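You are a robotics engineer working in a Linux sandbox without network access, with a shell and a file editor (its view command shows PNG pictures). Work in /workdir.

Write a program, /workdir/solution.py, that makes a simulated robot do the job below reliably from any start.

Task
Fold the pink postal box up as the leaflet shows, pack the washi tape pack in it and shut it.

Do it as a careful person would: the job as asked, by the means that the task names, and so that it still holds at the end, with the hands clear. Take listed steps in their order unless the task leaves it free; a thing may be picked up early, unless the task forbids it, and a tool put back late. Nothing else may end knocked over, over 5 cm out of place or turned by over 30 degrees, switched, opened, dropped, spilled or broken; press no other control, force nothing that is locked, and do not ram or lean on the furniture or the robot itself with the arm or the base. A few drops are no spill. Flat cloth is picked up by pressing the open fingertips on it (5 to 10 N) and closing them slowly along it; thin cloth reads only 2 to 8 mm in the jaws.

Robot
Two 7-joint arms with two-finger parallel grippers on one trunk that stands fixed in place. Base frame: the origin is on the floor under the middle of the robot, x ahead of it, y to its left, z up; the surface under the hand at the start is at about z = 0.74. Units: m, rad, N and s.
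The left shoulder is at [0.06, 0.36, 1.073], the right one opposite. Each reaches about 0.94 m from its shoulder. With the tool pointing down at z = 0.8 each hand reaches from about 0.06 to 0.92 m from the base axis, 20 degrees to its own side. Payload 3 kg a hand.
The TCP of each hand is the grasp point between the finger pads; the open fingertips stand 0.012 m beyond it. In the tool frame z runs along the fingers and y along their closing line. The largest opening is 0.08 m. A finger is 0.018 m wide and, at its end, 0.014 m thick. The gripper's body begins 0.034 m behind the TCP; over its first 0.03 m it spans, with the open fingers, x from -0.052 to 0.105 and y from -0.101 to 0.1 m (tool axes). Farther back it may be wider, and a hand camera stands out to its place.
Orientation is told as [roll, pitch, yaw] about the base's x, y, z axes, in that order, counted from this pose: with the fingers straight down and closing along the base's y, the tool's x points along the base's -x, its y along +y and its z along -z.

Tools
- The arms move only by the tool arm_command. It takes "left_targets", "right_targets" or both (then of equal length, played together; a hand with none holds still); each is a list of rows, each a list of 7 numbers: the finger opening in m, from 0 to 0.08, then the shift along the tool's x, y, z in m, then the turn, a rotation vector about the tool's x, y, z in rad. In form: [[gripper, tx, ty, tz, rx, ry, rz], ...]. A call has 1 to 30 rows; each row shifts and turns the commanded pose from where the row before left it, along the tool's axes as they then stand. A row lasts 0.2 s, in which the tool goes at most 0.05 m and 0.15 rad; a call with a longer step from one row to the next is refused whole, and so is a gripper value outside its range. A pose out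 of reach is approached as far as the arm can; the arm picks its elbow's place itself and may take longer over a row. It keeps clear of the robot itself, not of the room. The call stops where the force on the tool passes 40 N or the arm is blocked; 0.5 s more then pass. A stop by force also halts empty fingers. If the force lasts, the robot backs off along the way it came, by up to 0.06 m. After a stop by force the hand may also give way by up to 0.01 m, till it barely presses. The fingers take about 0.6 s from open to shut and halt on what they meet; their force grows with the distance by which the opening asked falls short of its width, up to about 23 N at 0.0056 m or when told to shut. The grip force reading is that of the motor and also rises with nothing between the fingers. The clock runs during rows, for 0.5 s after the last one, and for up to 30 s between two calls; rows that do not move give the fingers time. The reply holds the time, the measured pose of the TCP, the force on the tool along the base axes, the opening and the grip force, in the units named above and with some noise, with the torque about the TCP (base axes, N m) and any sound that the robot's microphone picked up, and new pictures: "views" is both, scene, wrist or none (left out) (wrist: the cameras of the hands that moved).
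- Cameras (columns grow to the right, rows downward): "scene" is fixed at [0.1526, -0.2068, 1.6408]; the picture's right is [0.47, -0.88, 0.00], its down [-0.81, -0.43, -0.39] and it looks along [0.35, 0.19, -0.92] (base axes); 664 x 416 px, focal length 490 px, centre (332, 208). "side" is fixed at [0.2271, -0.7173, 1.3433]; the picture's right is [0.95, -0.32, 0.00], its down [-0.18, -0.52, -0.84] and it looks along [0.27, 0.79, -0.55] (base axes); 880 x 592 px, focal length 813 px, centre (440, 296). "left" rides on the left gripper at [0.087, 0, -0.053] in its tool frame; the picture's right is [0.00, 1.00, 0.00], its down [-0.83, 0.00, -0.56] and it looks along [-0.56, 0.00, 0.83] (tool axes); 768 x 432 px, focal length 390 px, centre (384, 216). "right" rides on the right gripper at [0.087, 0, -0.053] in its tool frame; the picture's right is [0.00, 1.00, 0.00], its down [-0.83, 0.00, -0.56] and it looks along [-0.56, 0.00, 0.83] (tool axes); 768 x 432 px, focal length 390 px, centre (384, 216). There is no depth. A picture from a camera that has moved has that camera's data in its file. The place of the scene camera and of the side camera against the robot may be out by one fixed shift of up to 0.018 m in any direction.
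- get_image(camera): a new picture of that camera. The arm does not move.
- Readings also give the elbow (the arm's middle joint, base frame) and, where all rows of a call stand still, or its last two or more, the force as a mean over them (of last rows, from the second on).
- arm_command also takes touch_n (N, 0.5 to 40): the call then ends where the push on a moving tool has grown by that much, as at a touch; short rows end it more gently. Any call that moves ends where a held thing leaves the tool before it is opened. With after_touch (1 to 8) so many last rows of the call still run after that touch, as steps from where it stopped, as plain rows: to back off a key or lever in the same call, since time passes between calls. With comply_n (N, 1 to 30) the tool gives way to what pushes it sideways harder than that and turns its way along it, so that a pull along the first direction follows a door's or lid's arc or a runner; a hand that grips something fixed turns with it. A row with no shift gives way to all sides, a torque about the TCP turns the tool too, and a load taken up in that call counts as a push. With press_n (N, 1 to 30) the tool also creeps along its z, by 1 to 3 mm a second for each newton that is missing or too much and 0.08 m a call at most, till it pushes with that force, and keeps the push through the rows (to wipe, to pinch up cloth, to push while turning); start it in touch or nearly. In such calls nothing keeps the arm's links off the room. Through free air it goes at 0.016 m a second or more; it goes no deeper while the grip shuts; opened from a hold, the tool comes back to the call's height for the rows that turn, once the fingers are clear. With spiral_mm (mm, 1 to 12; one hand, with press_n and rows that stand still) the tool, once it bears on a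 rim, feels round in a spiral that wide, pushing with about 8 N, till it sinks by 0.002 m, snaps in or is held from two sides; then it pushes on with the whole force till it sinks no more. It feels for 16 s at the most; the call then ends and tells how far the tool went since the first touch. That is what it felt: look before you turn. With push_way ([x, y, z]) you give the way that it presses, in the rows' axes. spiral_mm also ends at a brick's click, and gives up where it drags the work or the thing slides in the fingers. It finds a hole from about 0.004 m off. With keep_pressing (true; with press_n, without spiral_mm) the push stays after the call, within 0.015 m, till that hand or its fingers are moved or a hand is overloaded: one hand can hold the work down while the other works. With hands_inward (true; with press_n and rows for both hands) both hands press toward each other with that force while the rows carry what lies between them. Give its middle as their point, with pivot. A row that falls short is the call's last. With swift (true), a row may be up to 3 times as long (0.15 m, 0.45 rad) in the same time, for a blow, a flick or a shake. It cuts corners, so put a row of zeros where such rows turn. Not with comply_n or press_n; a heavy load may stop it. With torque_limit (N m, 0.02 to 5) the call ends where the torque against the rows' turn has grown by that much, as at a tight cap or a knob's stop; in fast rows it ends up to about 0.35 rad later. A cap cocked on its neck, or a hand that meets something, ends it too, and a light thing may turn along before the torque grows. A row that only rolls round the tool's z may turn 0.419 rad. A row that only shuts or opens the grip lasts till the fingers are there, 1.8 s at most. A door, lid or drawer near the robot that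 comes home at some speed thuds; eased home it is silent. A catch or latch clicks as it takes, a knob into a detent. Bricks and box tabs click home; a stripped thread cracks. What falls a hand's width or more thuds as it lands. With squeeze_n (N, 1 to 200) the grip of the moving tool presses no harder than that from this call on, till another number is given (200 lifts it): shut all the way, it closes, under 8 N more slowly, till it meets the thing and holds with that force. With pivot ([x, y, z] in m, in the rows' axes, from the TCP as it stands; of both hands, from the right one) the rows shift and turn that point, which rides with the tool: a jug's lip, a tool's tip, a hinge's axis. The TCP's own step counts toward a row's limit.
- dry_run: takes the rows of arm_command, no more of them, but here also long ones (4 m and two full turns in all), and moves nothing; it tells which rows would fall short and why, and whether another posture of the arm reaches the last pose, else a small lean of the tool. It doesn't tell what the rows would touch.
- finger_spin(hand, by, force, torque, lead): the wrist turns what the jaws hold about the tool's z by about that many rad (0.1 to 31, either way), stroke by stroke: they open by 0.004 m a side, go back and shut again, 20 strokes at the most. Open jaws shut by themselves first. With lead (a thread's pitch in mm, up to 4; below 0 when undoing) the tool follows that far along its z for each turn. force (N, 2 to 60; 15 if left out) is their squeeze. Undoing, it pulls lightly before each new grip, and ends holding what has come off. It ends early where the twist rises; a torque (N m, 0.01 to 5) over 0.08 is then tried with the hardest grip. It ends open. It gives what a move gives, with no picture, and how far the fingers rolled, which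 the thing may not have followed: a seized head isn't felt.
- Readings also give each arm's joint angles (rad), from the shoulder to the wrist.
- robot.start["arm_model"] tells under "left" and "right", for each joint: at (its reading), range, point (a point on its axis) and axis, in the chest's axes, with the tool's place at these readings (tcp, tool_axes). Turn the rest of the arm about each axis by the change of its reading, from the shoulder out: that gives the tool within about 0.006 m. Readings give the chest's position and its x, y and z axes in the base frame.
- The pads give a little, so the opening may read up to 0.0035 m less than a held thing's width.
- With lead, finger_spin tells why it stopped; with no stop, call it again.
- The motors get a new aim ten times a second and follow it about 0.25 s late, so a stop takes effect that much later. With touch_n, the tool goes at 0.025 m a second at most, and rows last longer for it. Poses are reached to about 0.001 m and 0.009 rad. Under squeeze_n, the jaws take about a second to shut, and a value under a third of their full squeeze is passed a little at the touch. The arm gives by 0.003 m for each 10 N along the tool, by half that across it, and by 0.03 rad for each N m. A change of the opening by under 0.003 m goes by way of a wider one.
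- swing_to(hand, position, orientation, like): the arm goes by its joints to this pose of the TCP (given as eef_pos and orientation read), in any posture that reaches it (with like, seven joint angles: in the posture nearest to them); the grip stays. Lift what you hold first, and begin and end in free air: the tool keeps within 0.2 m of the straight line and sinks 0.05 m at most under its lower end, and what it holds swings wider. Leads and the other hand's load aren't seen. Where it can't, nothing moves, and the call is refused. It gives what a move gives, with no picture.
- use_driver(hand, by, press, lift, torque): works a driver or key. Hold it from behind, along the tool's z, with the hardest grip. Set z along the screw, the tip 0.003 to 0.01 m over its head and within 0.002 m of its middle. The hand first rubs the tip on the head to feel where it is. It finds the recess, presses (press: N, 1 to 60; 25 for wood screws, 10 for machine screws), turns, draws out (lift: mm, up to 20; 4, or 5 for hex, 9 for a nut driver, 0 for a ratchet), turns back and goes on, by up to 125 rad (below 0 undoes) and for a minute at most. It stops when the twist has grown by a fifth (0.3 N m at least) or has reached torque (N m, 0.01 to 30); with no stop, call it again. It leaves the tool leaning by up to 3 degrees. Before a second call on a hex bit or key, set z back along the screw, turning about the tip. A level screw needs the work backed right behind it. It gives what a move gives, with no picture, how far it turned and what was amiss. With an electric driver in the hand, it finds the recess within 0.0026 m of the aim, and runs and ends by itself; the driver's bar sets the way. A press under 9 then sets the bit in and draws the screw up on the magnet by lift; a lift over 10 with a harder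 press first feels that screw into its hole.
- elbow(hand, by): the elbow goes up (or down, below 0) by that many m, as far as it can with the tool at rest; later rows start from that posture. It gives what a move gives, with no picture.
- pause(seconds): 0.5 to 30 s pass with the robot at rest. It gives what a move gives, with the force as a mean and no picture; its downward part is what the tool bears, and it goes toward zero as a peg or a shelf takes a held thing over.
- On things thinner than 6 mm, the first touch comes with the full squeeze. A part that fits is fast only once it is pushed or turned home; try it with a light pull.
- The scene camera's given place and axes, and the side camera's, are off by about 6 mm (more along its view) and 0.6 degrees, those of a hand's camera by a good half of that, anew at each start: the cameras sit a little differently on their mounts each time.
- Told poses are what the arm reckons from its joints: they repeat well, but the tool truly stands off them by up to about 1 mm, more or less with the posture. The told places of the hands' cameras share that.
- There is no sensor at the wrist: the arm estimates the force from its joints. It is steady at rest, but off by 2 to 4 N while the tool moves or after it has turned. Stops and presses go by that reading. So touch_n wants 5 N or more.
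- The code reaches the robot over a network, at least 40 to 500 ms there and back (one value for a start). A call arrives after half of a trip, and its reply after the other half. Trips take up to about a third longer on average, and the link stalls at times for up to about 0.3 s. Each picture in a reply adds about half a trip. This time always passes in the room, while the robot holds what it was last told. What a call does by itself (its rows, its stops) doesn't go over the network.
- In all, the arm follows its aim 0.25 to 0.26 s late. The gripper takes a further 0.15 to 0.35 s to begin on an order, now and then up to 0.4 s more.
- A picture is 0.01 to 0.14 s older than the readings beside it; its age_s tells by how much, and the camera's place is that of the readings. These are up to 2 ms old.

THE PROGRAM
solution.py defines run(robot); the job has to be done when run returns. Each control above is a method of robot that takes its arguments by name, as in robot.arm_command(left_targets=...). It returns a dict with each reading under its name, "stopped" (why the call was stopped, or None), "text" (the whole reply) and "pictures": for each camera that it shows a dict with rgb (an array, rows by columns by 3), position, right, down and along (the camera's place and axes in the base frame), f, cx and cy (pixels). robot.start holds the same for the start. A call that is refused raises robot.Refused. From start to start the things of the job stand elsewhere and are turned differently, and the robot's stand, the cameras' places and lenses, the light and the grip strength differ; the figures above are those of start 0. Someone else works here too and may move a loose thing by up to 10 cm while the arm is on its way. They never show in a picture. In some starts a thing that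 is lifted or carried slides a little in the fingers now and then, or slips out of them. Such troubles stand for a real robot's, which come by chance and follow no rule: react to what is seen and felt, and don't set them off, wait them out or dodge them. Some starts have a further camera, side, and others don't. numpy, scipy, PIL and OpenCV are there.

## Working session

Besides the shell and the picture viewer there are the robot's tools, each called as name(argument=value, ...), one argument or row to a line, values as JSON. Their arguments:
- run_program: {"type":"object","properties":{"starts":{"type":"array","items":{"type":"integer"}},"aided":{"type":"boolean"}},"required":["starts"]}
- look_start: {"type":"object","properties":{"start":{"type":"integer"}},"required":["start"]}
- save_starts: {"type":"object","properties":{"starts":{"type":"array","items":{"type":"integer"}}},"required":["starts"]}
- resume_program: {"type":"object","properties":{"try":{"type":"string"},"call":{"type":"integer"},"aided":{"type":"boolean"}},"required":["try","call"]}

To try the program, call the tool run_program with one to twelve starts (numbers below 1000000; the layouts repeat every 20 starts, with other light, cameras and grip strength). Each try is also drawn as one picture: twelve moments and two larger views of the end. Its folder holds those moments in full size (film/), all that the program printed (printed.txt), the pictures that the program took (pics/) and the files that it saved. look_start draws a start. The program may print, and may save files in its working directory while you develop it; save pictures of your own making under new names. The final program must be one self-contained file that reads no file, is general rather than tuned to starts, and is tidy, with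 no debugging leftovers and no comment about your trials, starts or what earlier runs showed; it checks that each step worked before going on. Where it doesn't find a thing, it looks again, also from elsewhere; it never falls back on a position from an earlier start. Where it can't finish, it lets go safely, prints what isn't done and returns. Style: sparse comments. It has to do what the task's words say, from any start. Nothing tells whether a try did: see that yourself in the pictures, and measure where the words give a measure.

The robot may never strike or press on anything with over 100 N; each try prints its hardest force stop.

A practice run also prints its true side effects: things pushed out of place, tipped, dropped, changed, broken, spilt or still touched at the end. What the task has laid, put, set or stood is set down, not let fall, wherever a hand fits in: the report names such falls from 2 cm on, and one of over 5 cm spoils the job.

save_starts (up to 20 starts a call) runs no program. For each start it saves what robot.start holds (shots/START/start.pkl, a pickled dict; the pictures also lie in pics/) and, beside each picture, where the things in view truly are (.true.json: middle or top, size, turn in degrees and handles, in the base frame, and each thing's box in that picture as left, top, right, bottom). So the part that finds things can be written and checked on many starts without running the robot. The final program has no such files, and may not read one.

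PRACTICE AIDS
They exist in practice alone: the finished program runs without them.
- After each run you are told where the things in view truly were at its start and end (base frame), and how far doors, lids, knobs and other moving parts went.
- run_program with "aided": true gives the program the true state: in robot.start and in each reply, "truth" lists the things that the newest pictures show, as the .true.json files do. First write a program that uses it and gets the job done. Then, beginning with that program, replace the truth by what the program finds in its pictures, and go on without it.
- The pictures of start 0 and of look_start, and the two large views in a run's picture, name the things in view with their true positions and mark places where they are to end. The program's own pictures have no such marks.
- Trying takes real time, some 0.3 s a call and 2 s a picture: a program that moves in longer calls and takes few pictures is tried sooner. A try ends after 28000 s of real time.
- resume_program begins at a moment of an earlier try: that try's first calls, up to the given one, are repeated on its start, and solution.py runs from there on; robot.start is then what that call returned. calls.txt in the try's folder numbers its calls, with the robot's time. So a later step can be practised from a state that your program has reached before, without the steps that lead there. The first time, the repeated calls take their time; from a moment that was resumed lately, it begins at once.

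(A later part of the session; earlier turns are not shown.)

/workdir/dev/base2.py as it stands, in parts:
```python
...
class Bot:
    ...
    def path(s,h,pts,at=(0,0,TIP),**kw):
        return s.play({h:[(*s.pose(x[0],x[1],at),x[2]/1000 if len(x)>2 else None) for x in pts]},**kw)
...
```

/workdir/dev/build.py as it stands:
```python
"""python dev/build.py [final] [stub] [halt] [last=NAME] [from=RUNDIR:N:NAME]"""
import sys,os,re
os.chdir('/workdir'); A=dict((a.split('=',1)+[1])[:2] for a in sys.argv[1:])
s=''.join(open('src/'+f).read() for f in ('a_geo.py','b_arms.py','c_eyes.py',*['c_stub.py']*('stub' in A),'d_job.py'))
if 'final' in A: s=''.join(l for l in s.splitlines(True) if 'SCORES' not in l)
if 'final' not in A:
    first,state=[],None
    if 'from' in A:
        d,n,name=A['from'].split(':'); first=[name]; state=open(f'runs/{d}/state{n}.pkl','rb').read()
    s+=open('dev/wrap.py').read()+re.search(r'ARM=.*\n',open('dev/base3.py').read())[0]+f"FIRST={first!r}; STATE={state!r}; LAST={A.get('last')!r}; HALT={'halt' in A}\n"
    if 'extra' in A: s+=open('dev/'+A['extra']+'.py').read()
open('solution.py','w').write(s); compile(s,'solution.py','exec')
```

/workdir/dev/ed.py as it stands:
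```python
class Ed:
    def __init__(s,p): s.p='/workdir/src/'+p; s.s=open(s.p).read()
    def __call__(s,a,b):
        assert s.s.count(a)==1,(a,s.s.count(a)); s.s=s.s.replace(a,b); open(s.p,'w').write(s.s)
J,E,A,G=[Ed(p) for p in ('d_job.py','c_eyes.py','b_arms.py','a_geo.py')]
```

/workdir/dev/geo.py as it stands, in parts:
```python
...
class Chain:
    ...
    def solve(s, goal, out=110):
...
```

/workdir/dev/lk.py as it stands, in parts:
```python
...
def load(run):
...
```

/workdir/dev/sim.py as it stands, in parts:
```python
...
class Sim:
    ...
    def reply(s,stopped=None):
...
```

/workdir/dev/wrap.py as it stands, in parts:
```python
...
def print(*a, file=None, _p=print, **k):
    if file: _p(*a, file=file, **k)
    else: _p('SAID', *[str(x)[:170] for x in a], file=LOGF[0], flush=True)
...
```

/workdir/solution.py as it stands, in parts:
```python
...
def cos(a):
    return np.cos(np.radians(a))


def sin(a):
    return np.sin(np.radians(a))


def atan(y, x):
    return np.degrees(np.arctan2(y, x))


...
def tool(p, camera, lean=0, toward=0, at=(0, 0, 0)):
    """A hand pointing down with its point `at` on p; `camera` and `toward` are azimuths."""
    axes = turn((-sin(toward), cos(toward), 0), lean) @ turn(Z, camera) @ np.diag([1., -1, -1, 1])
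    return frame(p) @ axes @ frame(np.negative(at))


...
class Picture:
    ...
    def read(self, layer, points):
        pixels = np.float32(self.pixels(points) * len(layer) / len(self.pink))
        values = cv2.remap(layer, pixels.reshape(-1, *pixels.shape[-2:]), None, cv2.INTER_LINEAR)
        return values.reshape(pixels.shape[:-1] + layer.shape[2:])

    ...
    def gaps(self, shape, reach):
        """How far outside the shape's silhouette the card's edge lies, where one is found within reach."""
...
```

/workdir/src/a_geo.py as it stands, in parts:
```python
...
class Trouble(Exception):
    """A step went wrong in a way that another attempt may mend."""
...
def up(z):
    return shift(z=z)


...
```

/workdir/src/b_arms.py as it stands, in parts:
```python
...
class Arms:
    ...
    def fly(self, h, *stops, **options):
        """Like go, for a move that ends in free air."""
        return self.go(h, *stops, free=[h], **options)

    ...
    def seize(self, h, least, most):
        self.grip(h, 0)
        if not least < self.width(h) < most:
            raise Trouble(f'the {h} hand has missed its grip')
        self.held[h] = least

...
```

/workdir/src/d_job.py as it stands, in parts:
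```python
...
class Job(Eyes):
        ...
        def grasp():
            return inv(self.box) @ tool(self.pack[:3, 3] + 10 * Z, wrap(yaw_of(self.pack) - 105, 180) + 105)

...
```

```bash
cd /workdir && cat dev/wrap.py; cat dev/sum.sh
```

```text
# ---- development wrapper
import json, pickle, sys, time
LONG = {'front wall': 'front', 'back wall': 'back', 'tuck flap': 'tuck', 'lid': 'lid'}
for _s in SIDE:
    LONG.update({f'{_s} front ear': f'{_s} front ear', f'{_s} back ear': f'{_s} back ear', f'{_s} outer wall': f'{_s} wall', f'{_s} wall top': f'{_s} rim', f'{_s} inner wall': f'{_s} lining', f'{_s} lid wing': f'{_s} wing'})
def short(n): return n if ' ' not in n else n[0] + {'wall': 'O', 'rim': 'T', 'lining': 'I', 'wing': 'w', 'front ear': 'fe', 'back ear': 'be'}[n.split(' ', 1)[1]]
def fm(v, d=0): return '[' + ' '.join(f'{x + 0:.{d}f}' for x in np.round(v, d)) + ']'
class Tap:
    def __init__(s, robot, dev): s._r = robot; s._d = dev; s.start = robot.start; s.Refused = robot.Refused
    def __getattr__(s, k):
        def f(**kw):
            r = getattr(s._r, k)(**kw); s._d.saw(k, kw, r); return r
        return f
class Dev(Job):
    def __init__(s, robot):
        s.T = {}; s.true = {}; s.shown = {}; s.n = 0; s.looks = []; s.logf = open('log.txt', 'w'); LOGF.append(s.logf); s.peak = {}
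        tap = Tap(robot, s); s.note(robot.start)
        if 'arm_model' not in robot.start:
            tap.start = dict(robot.pause(seconds=.5), arm_model=ARM)
        super().__init__(tap)
    def log(s, *a): print(*a, file=s.logf, flush=True)
    def note(s, r):
        for t in r.get('truth') or []:
            s.T[t['name']] = t
            k = LONG.get(t['name'][16:])
            if k: s.true[k] = t['now']
    def saw(s, k, kw, r):
        s.n += 1; s.note(r)
        if k == 'get_image':
            c = kw['camera']
            if c != 'side' and r['pictures'][c]: s.shots[c] = dict({a: b for a, b in r['pictures'][c].items() if a != 'rgb'}, n=s.n)
            return
        f = sys._getframe(3)
        while f.f_code.co_name in ('call', 'play', 'go', 'fly', 'grip', 'seize', 'press', 'wait', 'swing', 'park', 'around'): f = f.f_back
        s.reply = r
        o = f"  {s.n}:{r['t']:.0f} {f.f_code.co_name}+{f.f_lineno - f.f_code.co_firstlineno}" + ('' if k == 'arm_command' else ' ' + k)
        for h in SIDE:
            if h + '_targets' in kw or (k == 'pause'):
                o += f" {h[0]}{fm(s.actual(h)[:3, 3], int(s.actual(h)[2, 3] < 4))} e{fm((s.actual(h) - s.aimed(h))[:3, 3], 1)} F{fm(s.box[:3, :3].T @ r[h + '_force'])} g{s.width(h):.1f}"
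        b = s.T.get('pink postal box')
        if b: o += f" |{fm(put(inv(s.box), np.array(b['centre']) * 1000))} {wrap(b['yaw'] - yaw_of(s.box)):.0f}/{b['tilt']}"
        for n, a in s.true.items():
            if abs(a - s.shown.get(n, 0)) >= 2: o += f' {short(n)}={a:.0f}'; s.shown[n] = a
        known = ("stops so far", 't:', 'left_', 'right_', 'chest', 'left joints allow', 'right joints allow')
        o += ''.join(' !!' + l[:110] for l in r['text'].split('\n') if not l.startswith(known) and (k != 'swing_to' or r['stopped']))
        notes = {a: b for a, b in r.get('notes', {}).items() if a[1] != 'f' or a.endswith('table') or b > 25}
        if notes: o += ' {' + ' '.join(f'{a}={b:.0f}' for a, b in notes.items()) + '}'
        s.log(o)
    def snap(s, *hands):
        s.shots = {}
        out = super().snap(*hands)
        f = sys._getframe(1)
        s.looks.append(dict(n=s.n, shots=s.shots, by=f.f_code.co_name, aims=f.f_locals.get('aims'), box=s.box, angles=dict(s.angles), pack=s.pack, T=dict(s.T), true=dict(s.true), locked=set(s.locked), step=getattr(s, 'step', ''),
                            mounts={k: v.copy() for k, v in s.mounts.items()}, edge=s.edge, end=s.end, reply={k: v for k, v in s.reply.items() if k not in ('pictures', 'truth')}))
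        pickle.dump(s.looks, open('looks.pkl', 'wb'))
        return out
    def report(s, box, angles):
        while SCORES:
            r = SCORES.pop(0)
            if not isinstance(r, tuple): s.log(f'  {s.n} PACK {r:.2f}'); continue
            share, sh, _ = r; d = inv(box) @ sh.box
            o = f'  {s.n} LOOK {share:.2f} moved{fm([*d[:2, 3], yaw_of(d)], 1)}' + ''.join(f' {short(n)}={a:.0f}' for n, a in sh.angles.items() if abs(a - angles[n]) > 3)
            if b := s.T.get('pink postal box'):
                d = inv(lying(b['centre'][0] * 1000, b['centre'][1] * 1000, b['yaw'])) @ sh.box
                o += f' ERR{fm([*d[:2, 3], yaw_of(d)], 1)}' + ''.join(f' {short(n)}={sh.angles[n]:.0f}({a:.0f})' for n, a in s.true.items() if abs(a - sh.angles[n]) > (3 if n in ('lid', 'back') else 7))
            s.log(o)
    def look(s, *hands, **aims):
        old = s.box, s.angles
        try: super().look(*hands, **aims)
        finally: s.report(*old)
    def find_pack(s):
        try: super().find_pack()
        finally: s.report(s.box, s.angles)
    def attempt(s, name, do, done, aims):
        if FIRST and not name.startswith(FIRST[0]): return True
        FIRST.clear(); s.step = name
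        s.log('STEP', name, s.n, repr(dict(box=[round(float(x), 1) for x in (*s.box[:2, 3], yaw_of(s.box))], edge=s.edge and round(s.edge), end=s.end and round(s.end), holder=s.holder, locked=s.locked)))
        pickle.dump({k: v for k, v in vars(s).items() if k in KEEP}, open(f'state{s.n}.pkl', 'wb'))
        def did():
            try: do()
            except Trouble as e:
                s.log('TROUBLE', str(e)[:150])
                if 'side' in s.robot.start.get('pictures', {}) or 1:
                    try: s.robot.get_image(camera='side')
                    except Exception: pass
                if HALT: raise SystemExit
                raise
        ok = super().attempt(name, did, done, aims)
        if LAST and name.startswith(LAST): raise SystemExit
        return ok
KEEP = ('box', 'angles', 'pack', 'locked', 'edge', 'end', 'holder', 'grasp', 'resting', 'level', 'aim', 'doubt', 'held', 'opening', 'mounts', 'true', 'T', 'n')
_Job = Job
def run(robot):
    job = Dev(robot)
    if STATE: vars(job).update(pickle.loads(STATE))
    try: job.work(); job.log('DONE')
    except SystemExit: pass
    except Unfinished as e:
        job.log('UNFINISHED', str(e)[:60])
        try: job.withdraw()
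        except Trouble: pass
def print(*a, file=None, _p=print, **k):
    if file: _p(*a, file=file, **k)
    else: _p('SAID', *[str(x)[:170] for x in a], file=LOGF[0], flush=True)
LOGF = []
cd /workdir; date +%T; for d in runs/$1_*; do echo "== $d $(tail -1 $d/log.txt | cut -c1-60) minlook $(grep -o 'LOOK [0-9.]*' $d/log.txt | sort | head -1) $(grep -o 'PACK [0-9.]*' $d/log.txt | sort | head -2 | tr '\n' ' ') $(grep LOOK $d/log.txt | tail -1 | cut -c7-120)"; grep "^ .*limit" $d/log.txt | cut -c1-110; grep SAID $d/log.txt | cut -c1-110; grep -A12 Traceback $d/printed.txt | tail -3; done
```

```bash
cd /workdir && for s in 72 79; do echo "== $s"; grep -n -B16 -A24 "SAID packing the washi tape: the" runs/086_start$s/log.txt | cut -c1-170; cat runs/086_start$s/printed.txt | tail -3; done; echo == 75; grep -n -B12 -A14 "SAID moving the pack aside: stopped" runs/086_start75/log.txt | cut -c1-200
```

```text
== 72
234-  284:572 fold_wing+14 l[-79 110 93] e[0.9 -0.1 0.7] F[1 0 0] g17.9 |[1 -1 1] -0/0 lw=94 lid=-71
235-  285:573 fold_wing+15 l[-120 110 193] e[0.1 -1.0 0.3] F[2 1 0] g17.9 |[1 -1 1] -0/0
236-  286:578 view+11 swing_to |[1 -1 1] -0/0
237-  288 LOOK 0.81 moved[0.0 -0.3 -0.2] lw=93 ERR[-0.8 0.3 0.0]
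238-STEP packing the washi tape 288 {'box': [414.3, -89.2, -90.0], 'edge': 224, 'end': 180, 'holder': 'right', 'locked': {'left', 'right'}}
239-  290 PACK 0.68
240-  292 LOOK 0.81 moved[0.0 0.0 0.0] ERR[-0.9 0.3 0.0]
241-  293:586 release+3 r[56 -53 28] e[0.2 0.0 0.3] F[1 -2 -2] g29.9 |[1 0 1] 0/0
242-  294:588 rise+3 r[56 -54 158] e[0.1 -0.9 0.2] F[0 0 -2] g29.9 |[1 0 1] 0/0
243-  295:594 view+11 swing_to |[1 0 1] 0/0
244-  296:595 lift_pack+5 l[-185 30 235] e[0.1 -0.3 0.1] F[0 -1 -1] g75.2 |[1 0 1] 0/0
245-  297:598 lift_pack+6 swing_to |[1 0 1] 0/0
246-  299 PACK 1.12
247-  300:601 lift_pack+11 l[-216 151 10] e[0.1 1.0 -0.5] F[0 0 -1] g75.2 |[1 0 1] 0/0
248-  301:603 lift_pack+12 l[-216 151 10] e[0.0 0.1 -0.2] F[0 0 -1] g0.0 |[1 0 1] 0/0
249-TROUBLE the left hand has missed its grip
250:SAID packing the washi tape: the left hand has missed its grip
251-  303:605 withdraw+17 l[-217 151 60] e[0.0 -0.1 0.0] F[0 0 0] g0.0 |[1 0 1] 0/0
252-  304:607 rise+3 l[-216 150 200] e[0.5 -0.4 0.3] F[-1 1 -1] g0.0 |[1 0 1] 0/0
253-  305:608 withdraw+14 r[185 30 235] e[-0.1 0.1 -0.1] F[3 -1 -2] g41.9 |[1 0 1] 0/0
254-  306:611 view+11 swing_to |[1 0 1] 0/0
255-  309 LOOK 0.84 moved[0.9 -0.1 0.1] ERR[0.1 0.3 0.0]
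256-SAID packing the washi tape: not done yet
257-  311 PACK 0.35
258-  312:615 lift_pack+5 l[-186 31 235] e[0.1 0.0 -0.1] F[0 -2 -2] g75.4 |[0 0 1] -0/0
259-  313:618 lift_pack+6 swing_to |[0 0 1] -0/0
260-  315 PACK 1.11
261-  316:622 lift_pack+11 l[-231 227 10] e[-1.3 -0.3 0.3] F[-1 1 -1] g75.4 |[0 0 1] -0/0
262-  317:624 lift_pack+12 l[-231 227 10] e[-0.4 -0.2 0.0] F[0 1 0] g43.2 |[0 0 1] -0/0
263-  320:628 pack_tape+9 l[-200 -1 24] e[0.1 -0.1 -0.3] F[1 0 -1] g43.2 |[0 0 1] -0/0
264-  322 PACK 0.76
265-  322 LOOK 0.86 moved[-0.4 0.2 0.0] ERR[-0.3 0.4 0.0]
266-  325:633 pack_tape+12 l[1 0 20] e[0.5 0.8 -0.1] F[0 -3 -1] g43.2 |[0 0 1] -0/0
267-  326:634 set_pack+1 l[0 -1 12] e[0.2 0.2 0.2] F[1 -2 -1] g43.2 |[0 0 1] -0/0
268-  327:636 set_pack+2 l[0 -1 12] e[0.1 0.2 0.2] F[0 -1 -1] g52.2 |[0 -1 1] -0/0
269-  328:637 set_pack+3 l[0 -1 162] e[0.2 -0.4 0.0] F[-1 -4 -1] g52.2 |[0 -1 1] -0/0
270-  330 PACK 0.53
271-  330 PACK 0.78
272-STEP folding the tuck flap and the lid up 330 {'box': [414.4, -89.7, -90.0], 'edge': 224, 'end': 180, 'holder': None, 'locked': {'left', 'right'}}
273-  331:641 view+11 swing_to |[0 -1 1] -0/0
274-  332:646 hover+3 swing_to |[0 -1 1] -0/0
== 79
229-  279:494 fold_wing+14 l[-80 110 93] e[0.4 -0.2 0.3] F[0 0 1] g18.4 |[2 0 1] 0/0 lid=-70 lw=94
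230-  280:495 fold_wing+15 l[-120 111 192] e[0.4 0.0 0.1] F[0 2 -2] g18.4 |[2 0 1] 0/0
231-  281:499 view+11 swing_to |[2 0 1] 0/0
232-  283 LOOK 0.93 moved[-0.7 -0.4 0.2] lw=95 ERR[-2.6 0.1 0.0]
233-STEP packing the washi tape 283 {'box': [430.1, -138.4, -90.0], 'edge': 274, 'end': 131, 'holder': 'right', 'locked': {'right', 'left'}}
234-  285 PACK 0.60
235-  287 LOOK 0.92 moved[0.2 0.0 0.0] ERR[-2.4 0.1 0.0]
236-  288:503 release+3 r[56 -53 29] e[0.3 0.2 0.5] F[0 1 1] g30.0 |[2 0 1] -0/0
237-  289:505 rise+3 r[56 -53 158] e[0.2 0.3 0.3] F[0 0 -1] g30.0 |[2 0 1] -0/0
238-  290:507 view+11 swing_to |[2 0 1] -0/0
239-  291:508 lift_pack+5 l[-184 31 235] e[0.1 0.5 0.2] F[0 2 -4] g74.5 |[2 0 1] -0/0
240-  292:511 lift_pack+6 swing_to |[2 0 1] -0/0
241-  294 PACK 1.27
242-  295:514 lift_pack+11 l[-217 185 11] e[0.1 0.1 0.6] F[-3 2 0] g74.5 |[2 0 1] -0/0
243-  296:515 lift_pack+12 l[-218 185 11] e[-0.2 0.0 0.2] F[-2 2 0] g44.3 |[2 0 1] -0/0
244-TROUBLE the pack isn't held by its middle
245:SAID packing the washi tape: the pack isn't held by its middle
246-  300:517 withdraw+12 l[-218 185 11] e[0.0 0.1 0.5] F[0 -1 3] g44.3 |[2 0 1] -0/0
247-  301:518 withdraw+14 l[-218 185 9] e[0.2 0.2 -0.6] F[0 -2 1] g56.4 |[2 0 1] -0/0
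248-  302:519 withdraw+17 l[-218 185 60] e[-0.5 0.6 -0.4] F[1 -2 0] g56.4 |[2 0 1] -0/0
249-  303:521 rise+3 l[-219 185 200] e[-1.2 0.6 -0.5] F[-1 -1 -1] g56.4 |[2 0 1] -0/0
250-  304:522 withdraw+14 r[185 30 234] e[0.2 -0.1 0.0] F[-1 0 0] g41.8 |[2 0 1] -0/0
251-  305:525 view+11 swing_to |[2 0 1] -0/0
252-  308 PACK 0.08
253-  308 LOOK 0.93 moved[1.6 -0.4 0.2] rw=94 ERR[-0.8 -0.3 0.2]
254-SAID packing the washi tape: not done yet
255-  310 PACK 0.48
256-  311:527 lift_pack+5 l[-187 31 235] e[0.0 0.0 0.1] F[1 4 -4] g75.3 |[1 0 1] -0/0
257-  312:530 lift_pack+6 swing_to |[1 0 1] -0/0
258-  314 PACK 1.26
259-  315:533 lift_pack+11 l[-223 239 10] e[0.1 -0.2 0.3] F[0 -2 1] g75.3 |[1 0 1] -0/0
260-  316:535 lift_pack+12 l[-224 239 10] e[-0.7 -0.1 -0.5] F[0 -2 2] g43.2 |[1 0 1] -0/0
261-  319:538 pack_tape+9 l[-201 0 24] e[-1.2 0.9 0.0] F[1 1 -3] g43.2 |[1 0 1] -0/0
262-  321 PACK 0.80
263-  321 LOOK 0.92 moved[0.2 -0.2 0.1] ERR[-0.7 -0.5 0.3]
264-  324:543 pack_tape+12 l[0 -1 20] e[0.3 0.3 0.1] F[2 2 -4] g43.2 |[1 1 1] -0/0
265-  325:544 set_pack+1 l[0 -1 13] e[0.2 0.4 0.5] F[2 1 -6] g43.2 |[1 1 1] -0/0
266-  326:546 set_pack+2 l[0 -1 11] e[0.3 0.3 -0.7] F[0 1 -6] g52.4 |[1 -1 1] -0/0
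267-  327:547 set_pack+3 l[-1 -1 161] e[-0.7 0.2 -0.9] F[-1 2 -6] g52.4 |[1 -1 1] -0/0
268-  329 PACK 0.55
269-  329 PACK 0.92
== 75
6-  12:29 survey+12 swing_to |[5 -6 1] 1/0
7-  13:33 survey+12 swing_to |[5 -6 1] 1/0
8-  18 LOOK 0.96 moved[0.0 0.0 0.0] ERR[-0.4 0.2 -0.2]
9-  18 PACK 1.26
10-STEP moving the pack aside 18 {'box': [335.0, -145.5, -74.2], 'edge': 224, 'end': 130, 'holder': None, 'locked': set()}
11-  20 PACK 1.25
12-  21:40 clear_pack+5 swing_to |[0 0 1] 0/0
13-  22:41 lift_pack+5 l[-160 -40 235] e[0.2 0.0 0.0] F[-1 1 -1] g75.0 |[0 0 1] 0/0
14-  23:44 lift_pack+6 swing_to |[0 0 1] 0/0
15-  25 PACK 1.25
16-  26:47 lift_pack+11 l[-157 188 19] e[0.0 0.2 9.4] F[-1 -1 2] g75.0 |[0 0 1] 0/0 !!stopped in row 6 (left hand): the force on the tool passed its limit at 40 N (the readings are from after the 
17-TROUBLE stopped in row 6 (left hand): the force on the tool passed its limit at 40 N (the readings are from after the stop); the commanded pose is now the mea
18:SAID moving the pack aside: stopped in row 6 (left hand): the force on the tool passed its limit at 40 N (the readings are from after the stop); the commanded pose is now the 
19-  28:49 withdraw+14 l[-157 188 20] e[0.0 0.1 0.1] F[-2 0 1] g80.0 |[0 0 1] 0/0
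20-  29:51 withdraw+17 l[-157 189 70] e[0.1 0.8 0.2] F[0 1 -1] g80.0 |[0 0 1] 0/0
21-  30:53 rise+3 l[-158 189 199] e[-0.6 0.7 -0.8] F[-1 0 -2] g80.0 |[0 0 1] 0/0
22-  31:54 withdraw+14 r[271 22 220] e[0.1 0.0 0.1] F[2 -1 1] g80.0 |[0 0 1] 0/0
23-  32:57 view+11 swing_to |[0 0 1] 0/0
24-  33:59 view+11 swing_to |[0 0 1] 0/0
25-  36 LOOK 0.97 moved[0.2 -0.1 0.0] ERR[-0.3 0.0 -0.2]
26-SAID moving the pack aside: not done yet
27-  38 PACK 1.23
28-  39:65 clear_pack+5 swing_to |[0 0 1] 0/0
29-  40:66 lift_pack+5 l[-185 30 235] e[0.2 0.2 -0.1] F[1 2 -2] g75.0 |[0 0 1] 0/0
30-  41:70 lift_pack+6 swing_to |[0 0 1] 0/0
31-  43 PACK 1.28
32-  44:73 lift_pack+11 l[-171 216 10] e[-0.9 -0.2 0.4] F[-1 -1 0] g75.0 |[0 0 1] 0/0
```

```bash
cd /workdir && cat > dev/pk.py <<'E'
import pickle,sys,numpy as np
L=pickle.load(open(f'runs/{sys.argv[1]}/looks.pkl','rb'))
for l in L:
    if int(sys.argv[2])<=l['n']<=int(sys.argv[3]):
        t=[v for k,v in l['T'].items() if 'washi' in k]
        p=l['pack']
        print(l['n'],l['by'],'believed',None if p is None else (np.round(p[:2,3]),round(np.degrees(np.arctan2(p[1,0],p[0,0])))),'true',[(np.round(np.array(x['centre'])*1000),x['yaw'],x.get('tilt')) for x in t], 'L',np.round(np.array(l['reply']['left_eef_pos'])*1000))
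E
python dev/pk.py 086_start75 10 55; echo; python dev/pk.py 086_start72 280 360; echo;  python dev/pk.py 086_start79 280 400
```

```text
11 survey believed None true [(array([473.,  57., 750.]), -24.0, 0)] L [520.  21. 987.]
16 survey believed None true [(array([473.,  57., 750.]), -24.0, 0)] L [252.  -2. 987.]
18 find_pack believed None true [(array([473.,  57., 750.]), -24.0, 0)] L [252.  -2. 987.]
20 find_pack believed (array([472.,  57.]), -24) true [(array([473.,  57., 750.]), -24.0, 0)] L [252.  -2. 987.]
25 find_pack believed (array([472.,  57.]), -24) true [(array([473.,  57., 750.]), -24.0, 0)] L [472.  57. 912.]
36 look believed (array([473.,  57.]), -24) true [(array([496.,  77., 750.]), -21.0, 0)] L [313.  43. 987.]
38 find_pack believed (array([473.,  57.]), -24) true [(array([496.,  77., 750.]), -21.0, 0)] L [313.  43. 987.]
43 find_pack believed (array([495.,  77.]), -21) true [(array([496.,  77., 750.]), -21.0, 0)] L [496.  77. 912.]
47 check_pack believed (array([496.,  77.]), -21) true [(array([497.,  78., 750.]), -21.0, 0)] L [496.  78. 763.]
53 find_pack believed (array([496.,  77.]), -21) true [(array([566.,  79., 750.]), 0.0, 0)] L [563.  79. 912.]

288 look believed (array([564., 128.]), -180) true [(array([564., 128., 750.]), -180.0, 0)] L [444.  98. 986.]
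290 find_pack believed (array([564., 128.]), -180) true [(array([564., 128., 750.]), -180.0, 0)] L [444.  98. 986.]
292 look believed (array([563., 127.]), -180) true [(array([564., 128., 750.]), -180.0, 0)] L [444.  98. 986.]
299 find_pack believed (array([563., 127.]), -180) true [(array([564., 128., 750.]), -180.0, 0)] L [563. 127. 912.]
309 look believed (array([565., 127.]), 180) true [(array([642., 141., 750.]), -178.0, 0)] L [445.  98. 987.]
311 find_pack believed (array([565., 127.]), 180) true [(array([642., 141., 750.]), -178.0, 0)] L [445.  98. 987.]
315 find_pack believed (array([641., 140.]), -178) true [(array([642., 141., 750.]), -178.0, 0)] L [641. 140. 912.]
319 check_pack believed (array([642., 140.]), -178) true [(array([642., 141., 750.]), -178.0, 0)] L [641. 141. 762.]
322 look believed (array([642., 140.]), -178) true [(array([413., 109., 763.]), 90.0, 0)] L [413. 110. 776.]
324 check_pack believed (array([642., 140.]), -178) true [(array([413., 109., 763.]), 90.0, 0)] L [413. 110. 776.]
330 find_pack believed (array([642., 140.]), -178) true [(array([412., -91., 752.]), 90.0, 0)] L [413. -90. 914.]
335 look believed (array([412., -92.]), 90) true [(array([412., -91., 752.]), 90.0, 0)] L [445.  97. 987.]
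341 look believed (array([412., -92.]), 90) true [(array([366., -39., 752.]), 100.0, 0)] L [340. 149. 987.]

283 look believed (array([614.,  80.]), 180) true [(array([615.,  79., 750.]), -180.0, 0)] L [461.  48. 986.]
285 find_pack believed (array([614.,  80.]), 180) true [(array([615.,  79., 750.]), -180.0, 0)] L [461.  48. 986.]
287 look believed (array([615.,  79.]), 180) true [(array([615.,  79., 750.]), -180.0, 0)] L [461.  48. 986.]
294 find_pack believed (array([615.,  79.]), 180) true [(array([615.,  79., 750.]), -180.0, 0)] L [614.  79. 912.]
298 check_pack believed (array([615.,  79.]), -180) true [(array([668.,  84., 750.]), -175.0, 0)] L [615.  79. 763.]
308 look believed (array([615.,  79.]), -180) true [(array([668.,  84., 750.]), -175.0, 0)] L [460.  49. 987.]
310 find_pack believed (array([615.,  79.]), -180) true [(array([668.,  84., 750.]), -175.0, 0)] L [460.  49. 987.]
314 find_pack believed (array([668.,  83.]), -174) true [(array([668.,  84., 750.]), -175.0, 0)] L [668.  83. 912.]
318 check_pack believed (array([669.,  84.]), -175) true [(array([668.,  85., 750.]), -175.0, 0)] L [668.  85. 762.]
321 look believed (array([669.,  84.]), -175) true [(array([429.,  60., 765.]), 90.0, 0)] L [429.  61. 776.]
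323 check_pack believed (array([669.,  84.]), -175) true [(array([429.,  60., 764.]), 90.0, 0)] L [429.  61. 776.]
329 find_pack believed (array([669.,  84.]), -175) true [(array([ 427., -140.,  752.]), 90.0, 0)] L [ 429. -140.  913.]
334 look believed (array([ 427., -140.]), 90) true [(array([ 427., -140.,  752.]), 90.0, 0)] L [458.  46. 987.]
340 look believed (array([ 427., -140.]), 90) true [(array([400., -74., 752.]), 105.0, 0)] L [380. 114. 987.]
362 look believed (array([ 427., -140.]), 90) true [(array([400., -74., 752.]), 105.0, 0)] L [385. 117. 874.]
367 look believed (array([ 427., -140.]), 90) true [(array([400., -74., 752.]), 105.0, 0)] L [ 468.  -55. 1029.]
379 look believed (array([ 427., -140.]), 90) true [(array([397., -75., 752.]), 105.0, 0)] L [386. 116. 874.]
```

```bash
cd /workdir && cat > /tmp/e1.py <<'E'
import sys; sys.path.insert(0,'dev')
from ed import *
J("""        self.fly(L, up(40) @ grasp(), grasp(), step=30)
        self.seize(L, 36, 50)
""","""        self.fly(L, up(40) @ grasp(), up(16) @ grasp(), step=30)
        self.fly(L, grasp(), step=2, touch_n=12)
        if self.reply['stopped']:
            raise Trouble('a fingertip has landed on something')
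        self.seize(L, 36, 50)
""")
E
python /tmp/e1.py; grep -n -B3 -A3 "^SCORES" src/c_eyes.py; grep -h -i "force stop\|hardest" runs/086_*/printed.txt runs/080_*/printed.txt | sort | uniq -c; cat runs/086_start62/printed.txt | head -20
```

```text
209-    first = np.argmax(steps > .55 * steps.max())
210-    return places[first + steps[first:first + 8].argmax()]
211-
212:SCORES = []
213-
214-class Eyes(Arms):
215-    """Keeps track of the box, its creases, the pack and the table's front edge and left end."""
```

```bash
cd /workdir && python dev/build.py final && wc solution.py && (python -m pyflakes solution.py; python -m pycodestyle --max-line-length=122 solution.py) 2>&1 | head -20; awk 'length>120{print FILENAME": "FNR": "length}' solution.py; grep -n "#" solution.py; python - <<'E'
import ast,re,collections
s=open('/workdir/solution.py').read(); t=ast.parse(s)
names=[n.name for n in ast.walk(t) if isinstance(n,(ast.FunctionDef,ast.ClassDef))]+[x.id for n in t.body if isinstance(n,ast.Assign) for y in n.targets for x in ast.walk(y) if isinstance(x,ast.Name)]
print('unused',[n for n in names if len(re.findall(r'\b'+n+r'\b',s))<2])
for f in ast.walk(t):
    if isinstance(f,ast.FunctionDef):
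        loads={n.id for n in ast.walk(f) if isinstance(n,ast.Name) and isinstance(n.ctx,ast.Load)}
        st={n.id for n in ast.walk(f) if isinstance(n,ast.Name) and isinstance(n.ctx,ast.Store)}|{a.arg for a in f.args.args}
        u=st-loads-{'_','self'}
        if u: print(f.name,u)
E
```

```text
 1219  7180 56776 solution.py
python3.13: No module named pyflakes
python3.13: No module named pycodestyle
solution.py: 498: 122
solution.py: 1082: 121
35:# Geometry
143:# Arms
281:                # A flap that leaves the fingers ends a call too.
347:# Pictures
387:        # Shade and warm or cool light leave this tint alone: it is high on pink and low on green.
670:# The job
762:    # Holding the box
835:    # The pack
905:    # The flat blank
980:    # Folding: every crease is taken well past square, as the card springs back
1057:            # The base has touched down early, so the wall has slid in the fingers.
1109:        # Tilting the box lets the finger under the wall, which then rides up on it.
1116:        # The fingers straddle the doubled wall, squeeze it and press its tabs home.
1196:            # Held past square, the flap comes down behind the front wall, and its spring then keeps the lid shut.
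unused ['run']
```

```bash
cd /workdir && cat > /tmp/e2.py <<'E'
import sys; sys.path.insert(0,'dev')
from ed import *
E("""            step = np.linalg.solve(weighted @ slopes.T + np.diag(spread ** -2.), weighted @ gaps[found] - x / spread ** 2)
""","""            step = np.linalg.solve(weighted @ slopes.T + np.diag(spread ** -2.),
                                   weighted @ gaps[found] - x / spread ** 2)
""")
J("""            camera = -90 + s * (e > 0) * np.interp(angle, [60, 150], [18, 0])
            return tool(spot + normal * (np.abs(normal) @ (12, 8.6, 0) + 1 + off), camera, norm(lean), atan(*lean[::-1]))
""","""            spot += normal * (np.abs(normal) @ (12, 8.6, 0) + 1 + off)
            camera = -90 + s * (e > 0) * np.interp(angle, [60, 150], [18, 0])
            return tool(spot, camera, norm(lean), atan(*lean[::-1]))
""")
J("""            spot = s * (88.4 + radius * cos(angle)), e * (54 - radius * sin(angle)), 14 + angle / 50
""","""            spot = np.array([s * (88.4 + radius * cos(angle)), e * (54 - radius * sin(angle)), 14 + angle / 50])
""")
E
python /tmp/e2.py && python dev/build.py final && awk 'length>120{print FILENAME": "FNR": "length}' solution.py
```

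```text
(no output)
```

run_program(
  starts=[101,102,103,104,105,106,107,108,109,110],
)

```text
start 101: the program ran to its end; ended at 1142 s after 520 calls; force stops 0; side effects: none; picture: runs/087_start101/film.png
truly, at the start (base frame, m): pink postal box middle [0.486, -0.123, 0.741], turned -97.0 degrees; washi tape pack middle [0.45, 0.088, 0.751], turned 9.0 degrees; pink postal box inside top [0.49, -0.124, 0.742], turned -97.0 degrees; pink postal box right lid wing middle [0.629, -0.241, 0.741], turned to 0.0 degrees (shut 90.0, open 0.0); pink postal box right back ear middle [0.548, -0.243, 0.741], turned to 0.0 degrees (shut 90.0, open 0.0); pink postal box right inner wall middle [0.466, -0.289, 0.741], turned to 0.0 degrees (shut 90.0, open 0.0); pink postal box right wall top middle [0.469, -0.264, 0.741], turned to 0.0 degrees (shut 90.0, open 0.0); pink postal box right outer wall middle [0.472, -0.237, 0.741], turned to -0.0 degrees (shut 90.0, open 0.0); pink postal box left inner wall middle [0.506, 0.043, 0.741], turned to -0.0 degrees (shut 90.0, open 0.0); pink postal box lid middle [0.639, -0.141, 0.741], turned to -0.0 degrees (shut 90.0, open 0.0); letter peg middle [0.58, -0.55, 0.767], turned -90.0 degrees; leaflet middle [0.834, -0.165, 0.873], turned -90.0 degrees; pink postal box back wall middle [0.563, -0.132, 0.741], turned to -0.0 degrees (shut 90.0, open 0.0); pink postal box tuck flap middle [0.711, -0.15, 0.741], turned to -0.0 degrees (shut 90.0, open 0.0); pink postal box left wall top middle [0.503, 0.017, 0.741], turned to -0.0 degrees (shut 90.0, open 0.0); letter peg middle [0.525, -0.55, 0.767], turned -90.0 degrees
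truly, at the end (base frame, m): pink postal box middle [0.424, -0.077, 0.741], turned -75.0 degrees; washi tape pack middle [0.43, -0.076, 0.752], turned -76.0 degrees; pink postal box inside top [0.427, -0.076, 0.742], turned -75.0 degrees; pink postal box left wall top middle [0.401, 0.008, 0.789], turned to 86.7 degrees (shut 90.0, open 0.0); pink postal box right wall top middle [0.446, -0.163, 0.789], turned to 88.0 degrees (shut 90.0, open 0.0); pink postal box left lid wing middle [0.404, 0.001, 0.775], turned to 94.4 degrees (shut 90.0, open 0.0); pink postal box left back ear middle [0.432, 0.017, 0.765], turned to 89.4 degrees (shut 90.0, open 0.0); pink postal box left outer wall middle [0.4, 0.011, 0.765], turned to 89.4 degrees (shut 90.0, open 0.0); pink postal box left inner wall middle [0.401, 0.006, 0.766], turned to 92.4 degrees (shut 90.0, open 0.0); pink postal box right lid wing middle [0.446, -0.155, 0.775], turned to 95.5 degrees (shut 90.0, open 0.0); pink postal box right back ear middle [0.477, -0.155, 0.765], turned to 89.4 degrees (shut 90.0, open 0.0); pink postal box right outer wall middle [0.447, -0.165, 0.765], turned to 89.4 degrees (shut 90.0, open 0.0); pink postal box right inner wall middle [0.446, -0.16, 0.766], turned to 91.1 degrees (shut 90.0, open 0.0); pink postal box left front ear middle [0.371, 0.0, 0.764], turned to 89.5 degrees (shut 90.0, open 0.0); pink postal box right front ear middle [0.417, -0.171, 0.764], turned to 89.5 degrees (shut 90.0, open 0.0); pink postal box lid middle [0.428, -0.076, 0.792], turned to 90.6 degrees (shut 90.0, open 0.0)
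truly, parts that move: pink postal box right lid wing turns from 90 (shut) to 0 (open) degrees: 0 at the start, -1.2 to 163.8 on the way, 95.5 at the end; pink postal box right back ear turns from 90 (shut) to 0 (open) degrees: 0 at the start, -30.3 to 149.2 on the way, 89.4 at the end; pink postal box right inner wall turns from 90 (shut) to 0 (open) degrees: 0 at the start, 0 to 103.5 on the way, 91.1 at the end; pink postal box right wall top turns from 90 (shut) to 0 (open) degrees: 0 at the start, 0 to 91 on the way, 88 at the end; pink postal box right outer wall turns from 90 (shut) to 0 (open) degrees: -0 at the start, -0 to 90.5 on the way, 89.4 at the end; pink postal box left inner wall turns from 90 (shut) to 0 (open) degrees: -0 at the start, -0 to 107.2 on the way, 92.4 at the end; pink postal box lid turns from 90 (shut) to 0 (open) degrees: -0 at the start, -110.9 to 95.6 on the way, 90.6 at the end; pink postal box back wall turns from 90 (shut) to 0 (open) degrees: -0 at the start, -0 to 153.1 on the way, 85.8 at the end
moving the pack aside: the pack isn't held by its middle
moving the pack aside: not done yet
shutting the lid: not done yet
shutting the lid: not done yet
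shutting the lid: not done yet
shutting the lid: not done yet
shutting the lid: not done yet
shutting the lid: not done yet
shutting the lid: not done yet
shutting the lid: not done yet
shutting the lid: not done yet
shutting the lid: not done yet
Not done: shutting the lid.

start 102: the program ran to its end; ended at 948 s after 420 calls; force stops 1, the hardest at 40 N; side effects: none; picture: runs/087_start102/film.png
truly, at the start (base frame, m): pink postal box middle [0.377, -0.158, 0.741], turned -78.0 degrees; washi tape pack middle [0.524, 0.111, 0.75], turned 158.0 degrees; pink postal box inside top [0.381, -0.158, 0.742], turned -78.0 degrees; pink postal box left lid wing middle [0.51, -0.028, 0.741], turned to 0.0 degrees (shut 90.0, open 0.0); pink postal box left back ear middle [0.429, -0.034, 0.741], turned to 0.0 degrees (shut 90.0, open 0.0); pink postal box left inner wall middle [0.343, 0.005, 0.741], turned to 0.0 degrees (shut 90.0, open 0.0); pink postal box left wall top middle [0.348, -0.02, 0.741], turned to 0.0 degrees (shut 90.0, open 0.0); pink postal box right lid wing middle [0.551, -0.224, 0.741], turned to 0.0 degrees (shut 90.0, open 0.0); pink postal box right back ear middle [0.475, -0.252, 0.741], turned to 0.0 degrees (shut 90.0, open 0.0); pink postal box left outer wall middle [0.354, -0.046, 0.741], turned to 0.0 degrees (shut 90.0, open 0.0); letter peg middle [0.48, -0.5, 0.767], turned -90.0 degrees; pink postal box right inner wall middle [0.412, -0.322, 0.741], turned to 0.0 degrees (shut 90.0, open 0.0); pink postal box right wall top middle [0.406, -0.297, 0.741], turned to 0.0 degrees (shut 90.0, open 0.0); pink postal box lid middle [0.528, -0.127, 0.741], turned to -0.0 degrees (shut 90.0, open 0.0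); pink postal box right outer wall middle [0.401, -0.271, 0.741], turned to 0.0 degrees (shut 90.0, open 0.0); pink postal box back wall middle [0.453, -0.142, 0.741], turned to -0.0 degrees (shut 90.0, open 0.0)
truly, at the end (base frame, m): pink postal box middle [0.414, -0.173, 0.741], turned -91.0 degrees; washi tape pack middle [0.564, 0.127, 0.75], turned -180.0 degrees; pink postal box inside top [0.418, -0.173, 0.742], turned -91.0 degrees; pink postal box left inner wall middle [0.417, -0.04, 0.777], turned to 64.1 degrees (shut 90.0, open 0.0); pink postal box right lid wing middle [0.53, -0.276, 0.8], turned to -0.1 degrees (shut 90.0, open 0.0); pink postal box left lid wing middle [0.535, -0.076, 0.8], turned to 0.0 degrees (shut 90.0, open 0.0); pink postal box right back ear middle [0.449, -0.264, 0.768], turned to 84.8 degrees (shut 90.0, open 0.0); pink postal box left back ear middle [0.453, -0.084, 0.768], turned to 85.5 degrees (shut 90.0, open 0.0); pink postal box left wall top middle [0.418, -0.034, 0.753], turned to 33.1 degrees (shut 90.0, open 0.0); pink postal box right inner wall middle [0.41, -0.34, 0.743], turned to 1.2 degrees (shut 90.0, open 0.0); pink postal box right front ear middle [0.38, -0.262, 0.765], turned to 86.5 degrees (shut 90.0, open 0.0); pink postal box left front ear middle [0.385, -0.082, 0.765], turned to 85.7 degrees (shut 90.0, open 0.0); pink postal box right wall top middle [0.411, -0.314, 0.742], turned to 1.1 degrees (shut 90.0, open 0.0); pink postal box left outer wall middle [0.417, -0.059, 0.746], turned to 12.6 degrees (shut 90.0, open 0.0); pink postal box right outer wall middle [0.412, -0.288, 0.741], turned to 0.8 degrees (shut 90.0, open 0.0); letter peg middle [0.425, -0.5, 0.767], turned -90.0 degrees
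truly, parts that move: pink postal box left lid wing turns from 90 (shut) to 0 (open) degrees: 0 at the start, 0 to 0.1 on the way, 0 at the end; pink postal box left back ear turns from 90 (shut) to 0 (open) degrees: 0 at the start, -33.4 to 150 on the way, 85.5 at the end; pink postal box left inner wall turns from 90 (shut) to 0 (open) degrees: 0 at the start, -0.1 to 119 on the way, 64.1 at the end; pink postal box left wall top turns from 90 (shut) to 0 (open) degrees: 0 at the start, -0.1 to 71.5 on the way, 33.1 at the end; pink postal box right lid wing turns from 90 (shut) to 0 (open) degrees: 0 at the start, -1.7 to 1.6 on the way, -0.1 at the end; pink postal box right back ear turns from 90 (shut) to 0 (open) degrees: 0 at the start, -33.4 to 149.1 on the way, 84.8 at the end; pink postal box left outer wall turns from 90 (shut) to 0 (open) degrees: 0 at the start, -0.1 to 90.6 on the way, 12.6 at the end; pink postal box right inner wall turns from 90 (shut) to 0 (open) degrees: 0 at the start, 0 to 1.4 on the way, 1.2 at the end
locking the left side wall: stopped in row 13 (left hand): the force on the tool passed its limit at 40 N (the readings are from after the stop); the commanded pose is now the measured one
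locking the left side wall: not done yet
locking the left side wall: a pose is out of reach
locking the left side wall: not done yet
locking the left side wall: a pose is out of reach
locking the left side wall: not done yet
locking the left side wall: a pose is out of reach
locking the left side wall: not done yet
locking the left side wall: a pose is out of reach
locking the left side wall: not done yet
Not done: locking the left side wall, locking the right side wall, folding the right lid wing, folding the left lid wing, packing the washi tape, folding the tuck flap and the lid up, shutting the lid.

start 103: the program ran to its end; ended at 840 s after 462 calls; force stops 2, the hardest at 40 N; side effects: none; picture: runs/087_start103/film.png
truly, at the start (base frame, m): pink postal box middle [0.494, -0.013, 0.741], turned 102.0 degrees; washi tape pack middle [0.733, 0.067, 0.75], turned -172.0 degrees; pink postal box inside top [0.49, -0.014, 0.742], turned 102.0 degrees; pink postal box left inner wall middle [0.529, -0.176, 0.741], turned to 0.0 degrees (shut 90.0, open 0.0); pink postal box left wall top middle [0.523, -0.151, 0.741], turned to 0.0 degrees (shut 90.0, open 0.0); pink postal box left outer wall middle [0.518, -0.125, 0.741], turned to -0.0 degrees (shut 90.0, open 0.0); pink postal box left back ear middle [0.443, -0.138, 0.741], turned to 0.0 degrees (shut 90.0, open 0.0); pink postal box left front ear middle [0.591, -0.106, 0.741], turned to -0.0 degrees (shut 90.0, open 0.0); pink postal box right inner wall middle [0.459, 0.15, 0.741], turned to -0.0 degrees (shut 90.0, open 0.0); pink postal box right wall top middle [0.464, 0.125, 0.741], turned to -0.0 degrees (shut 90.0, open 0.0); pink postal box right front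 ear middle [0.545, 0.112, 0.741], turned to -0.0 degrees (shut 90.0, open 0.0); pink postal box left lid wing middle [0.362, -0.144, 0.741], turned to 0.0 degrees (shut 90.0, open 0.0); pink postal box right outer wall middle [0.47, 0.099, 0.741], turned to -0.0 degrees (shut 90.0, open 0.0); pink postal box right back ear middle [0.396, 0.08, 0.741], turned to 0.0 degrees (shut 90.0, open 0.0); pink postal box back wall middle [0.418, -0.029, 0.741], turned to -0.0 degrees (shut 90.0, open 0.0); leaflet middle [0.833, -0.217, 0.873], turned -92.0 degrees
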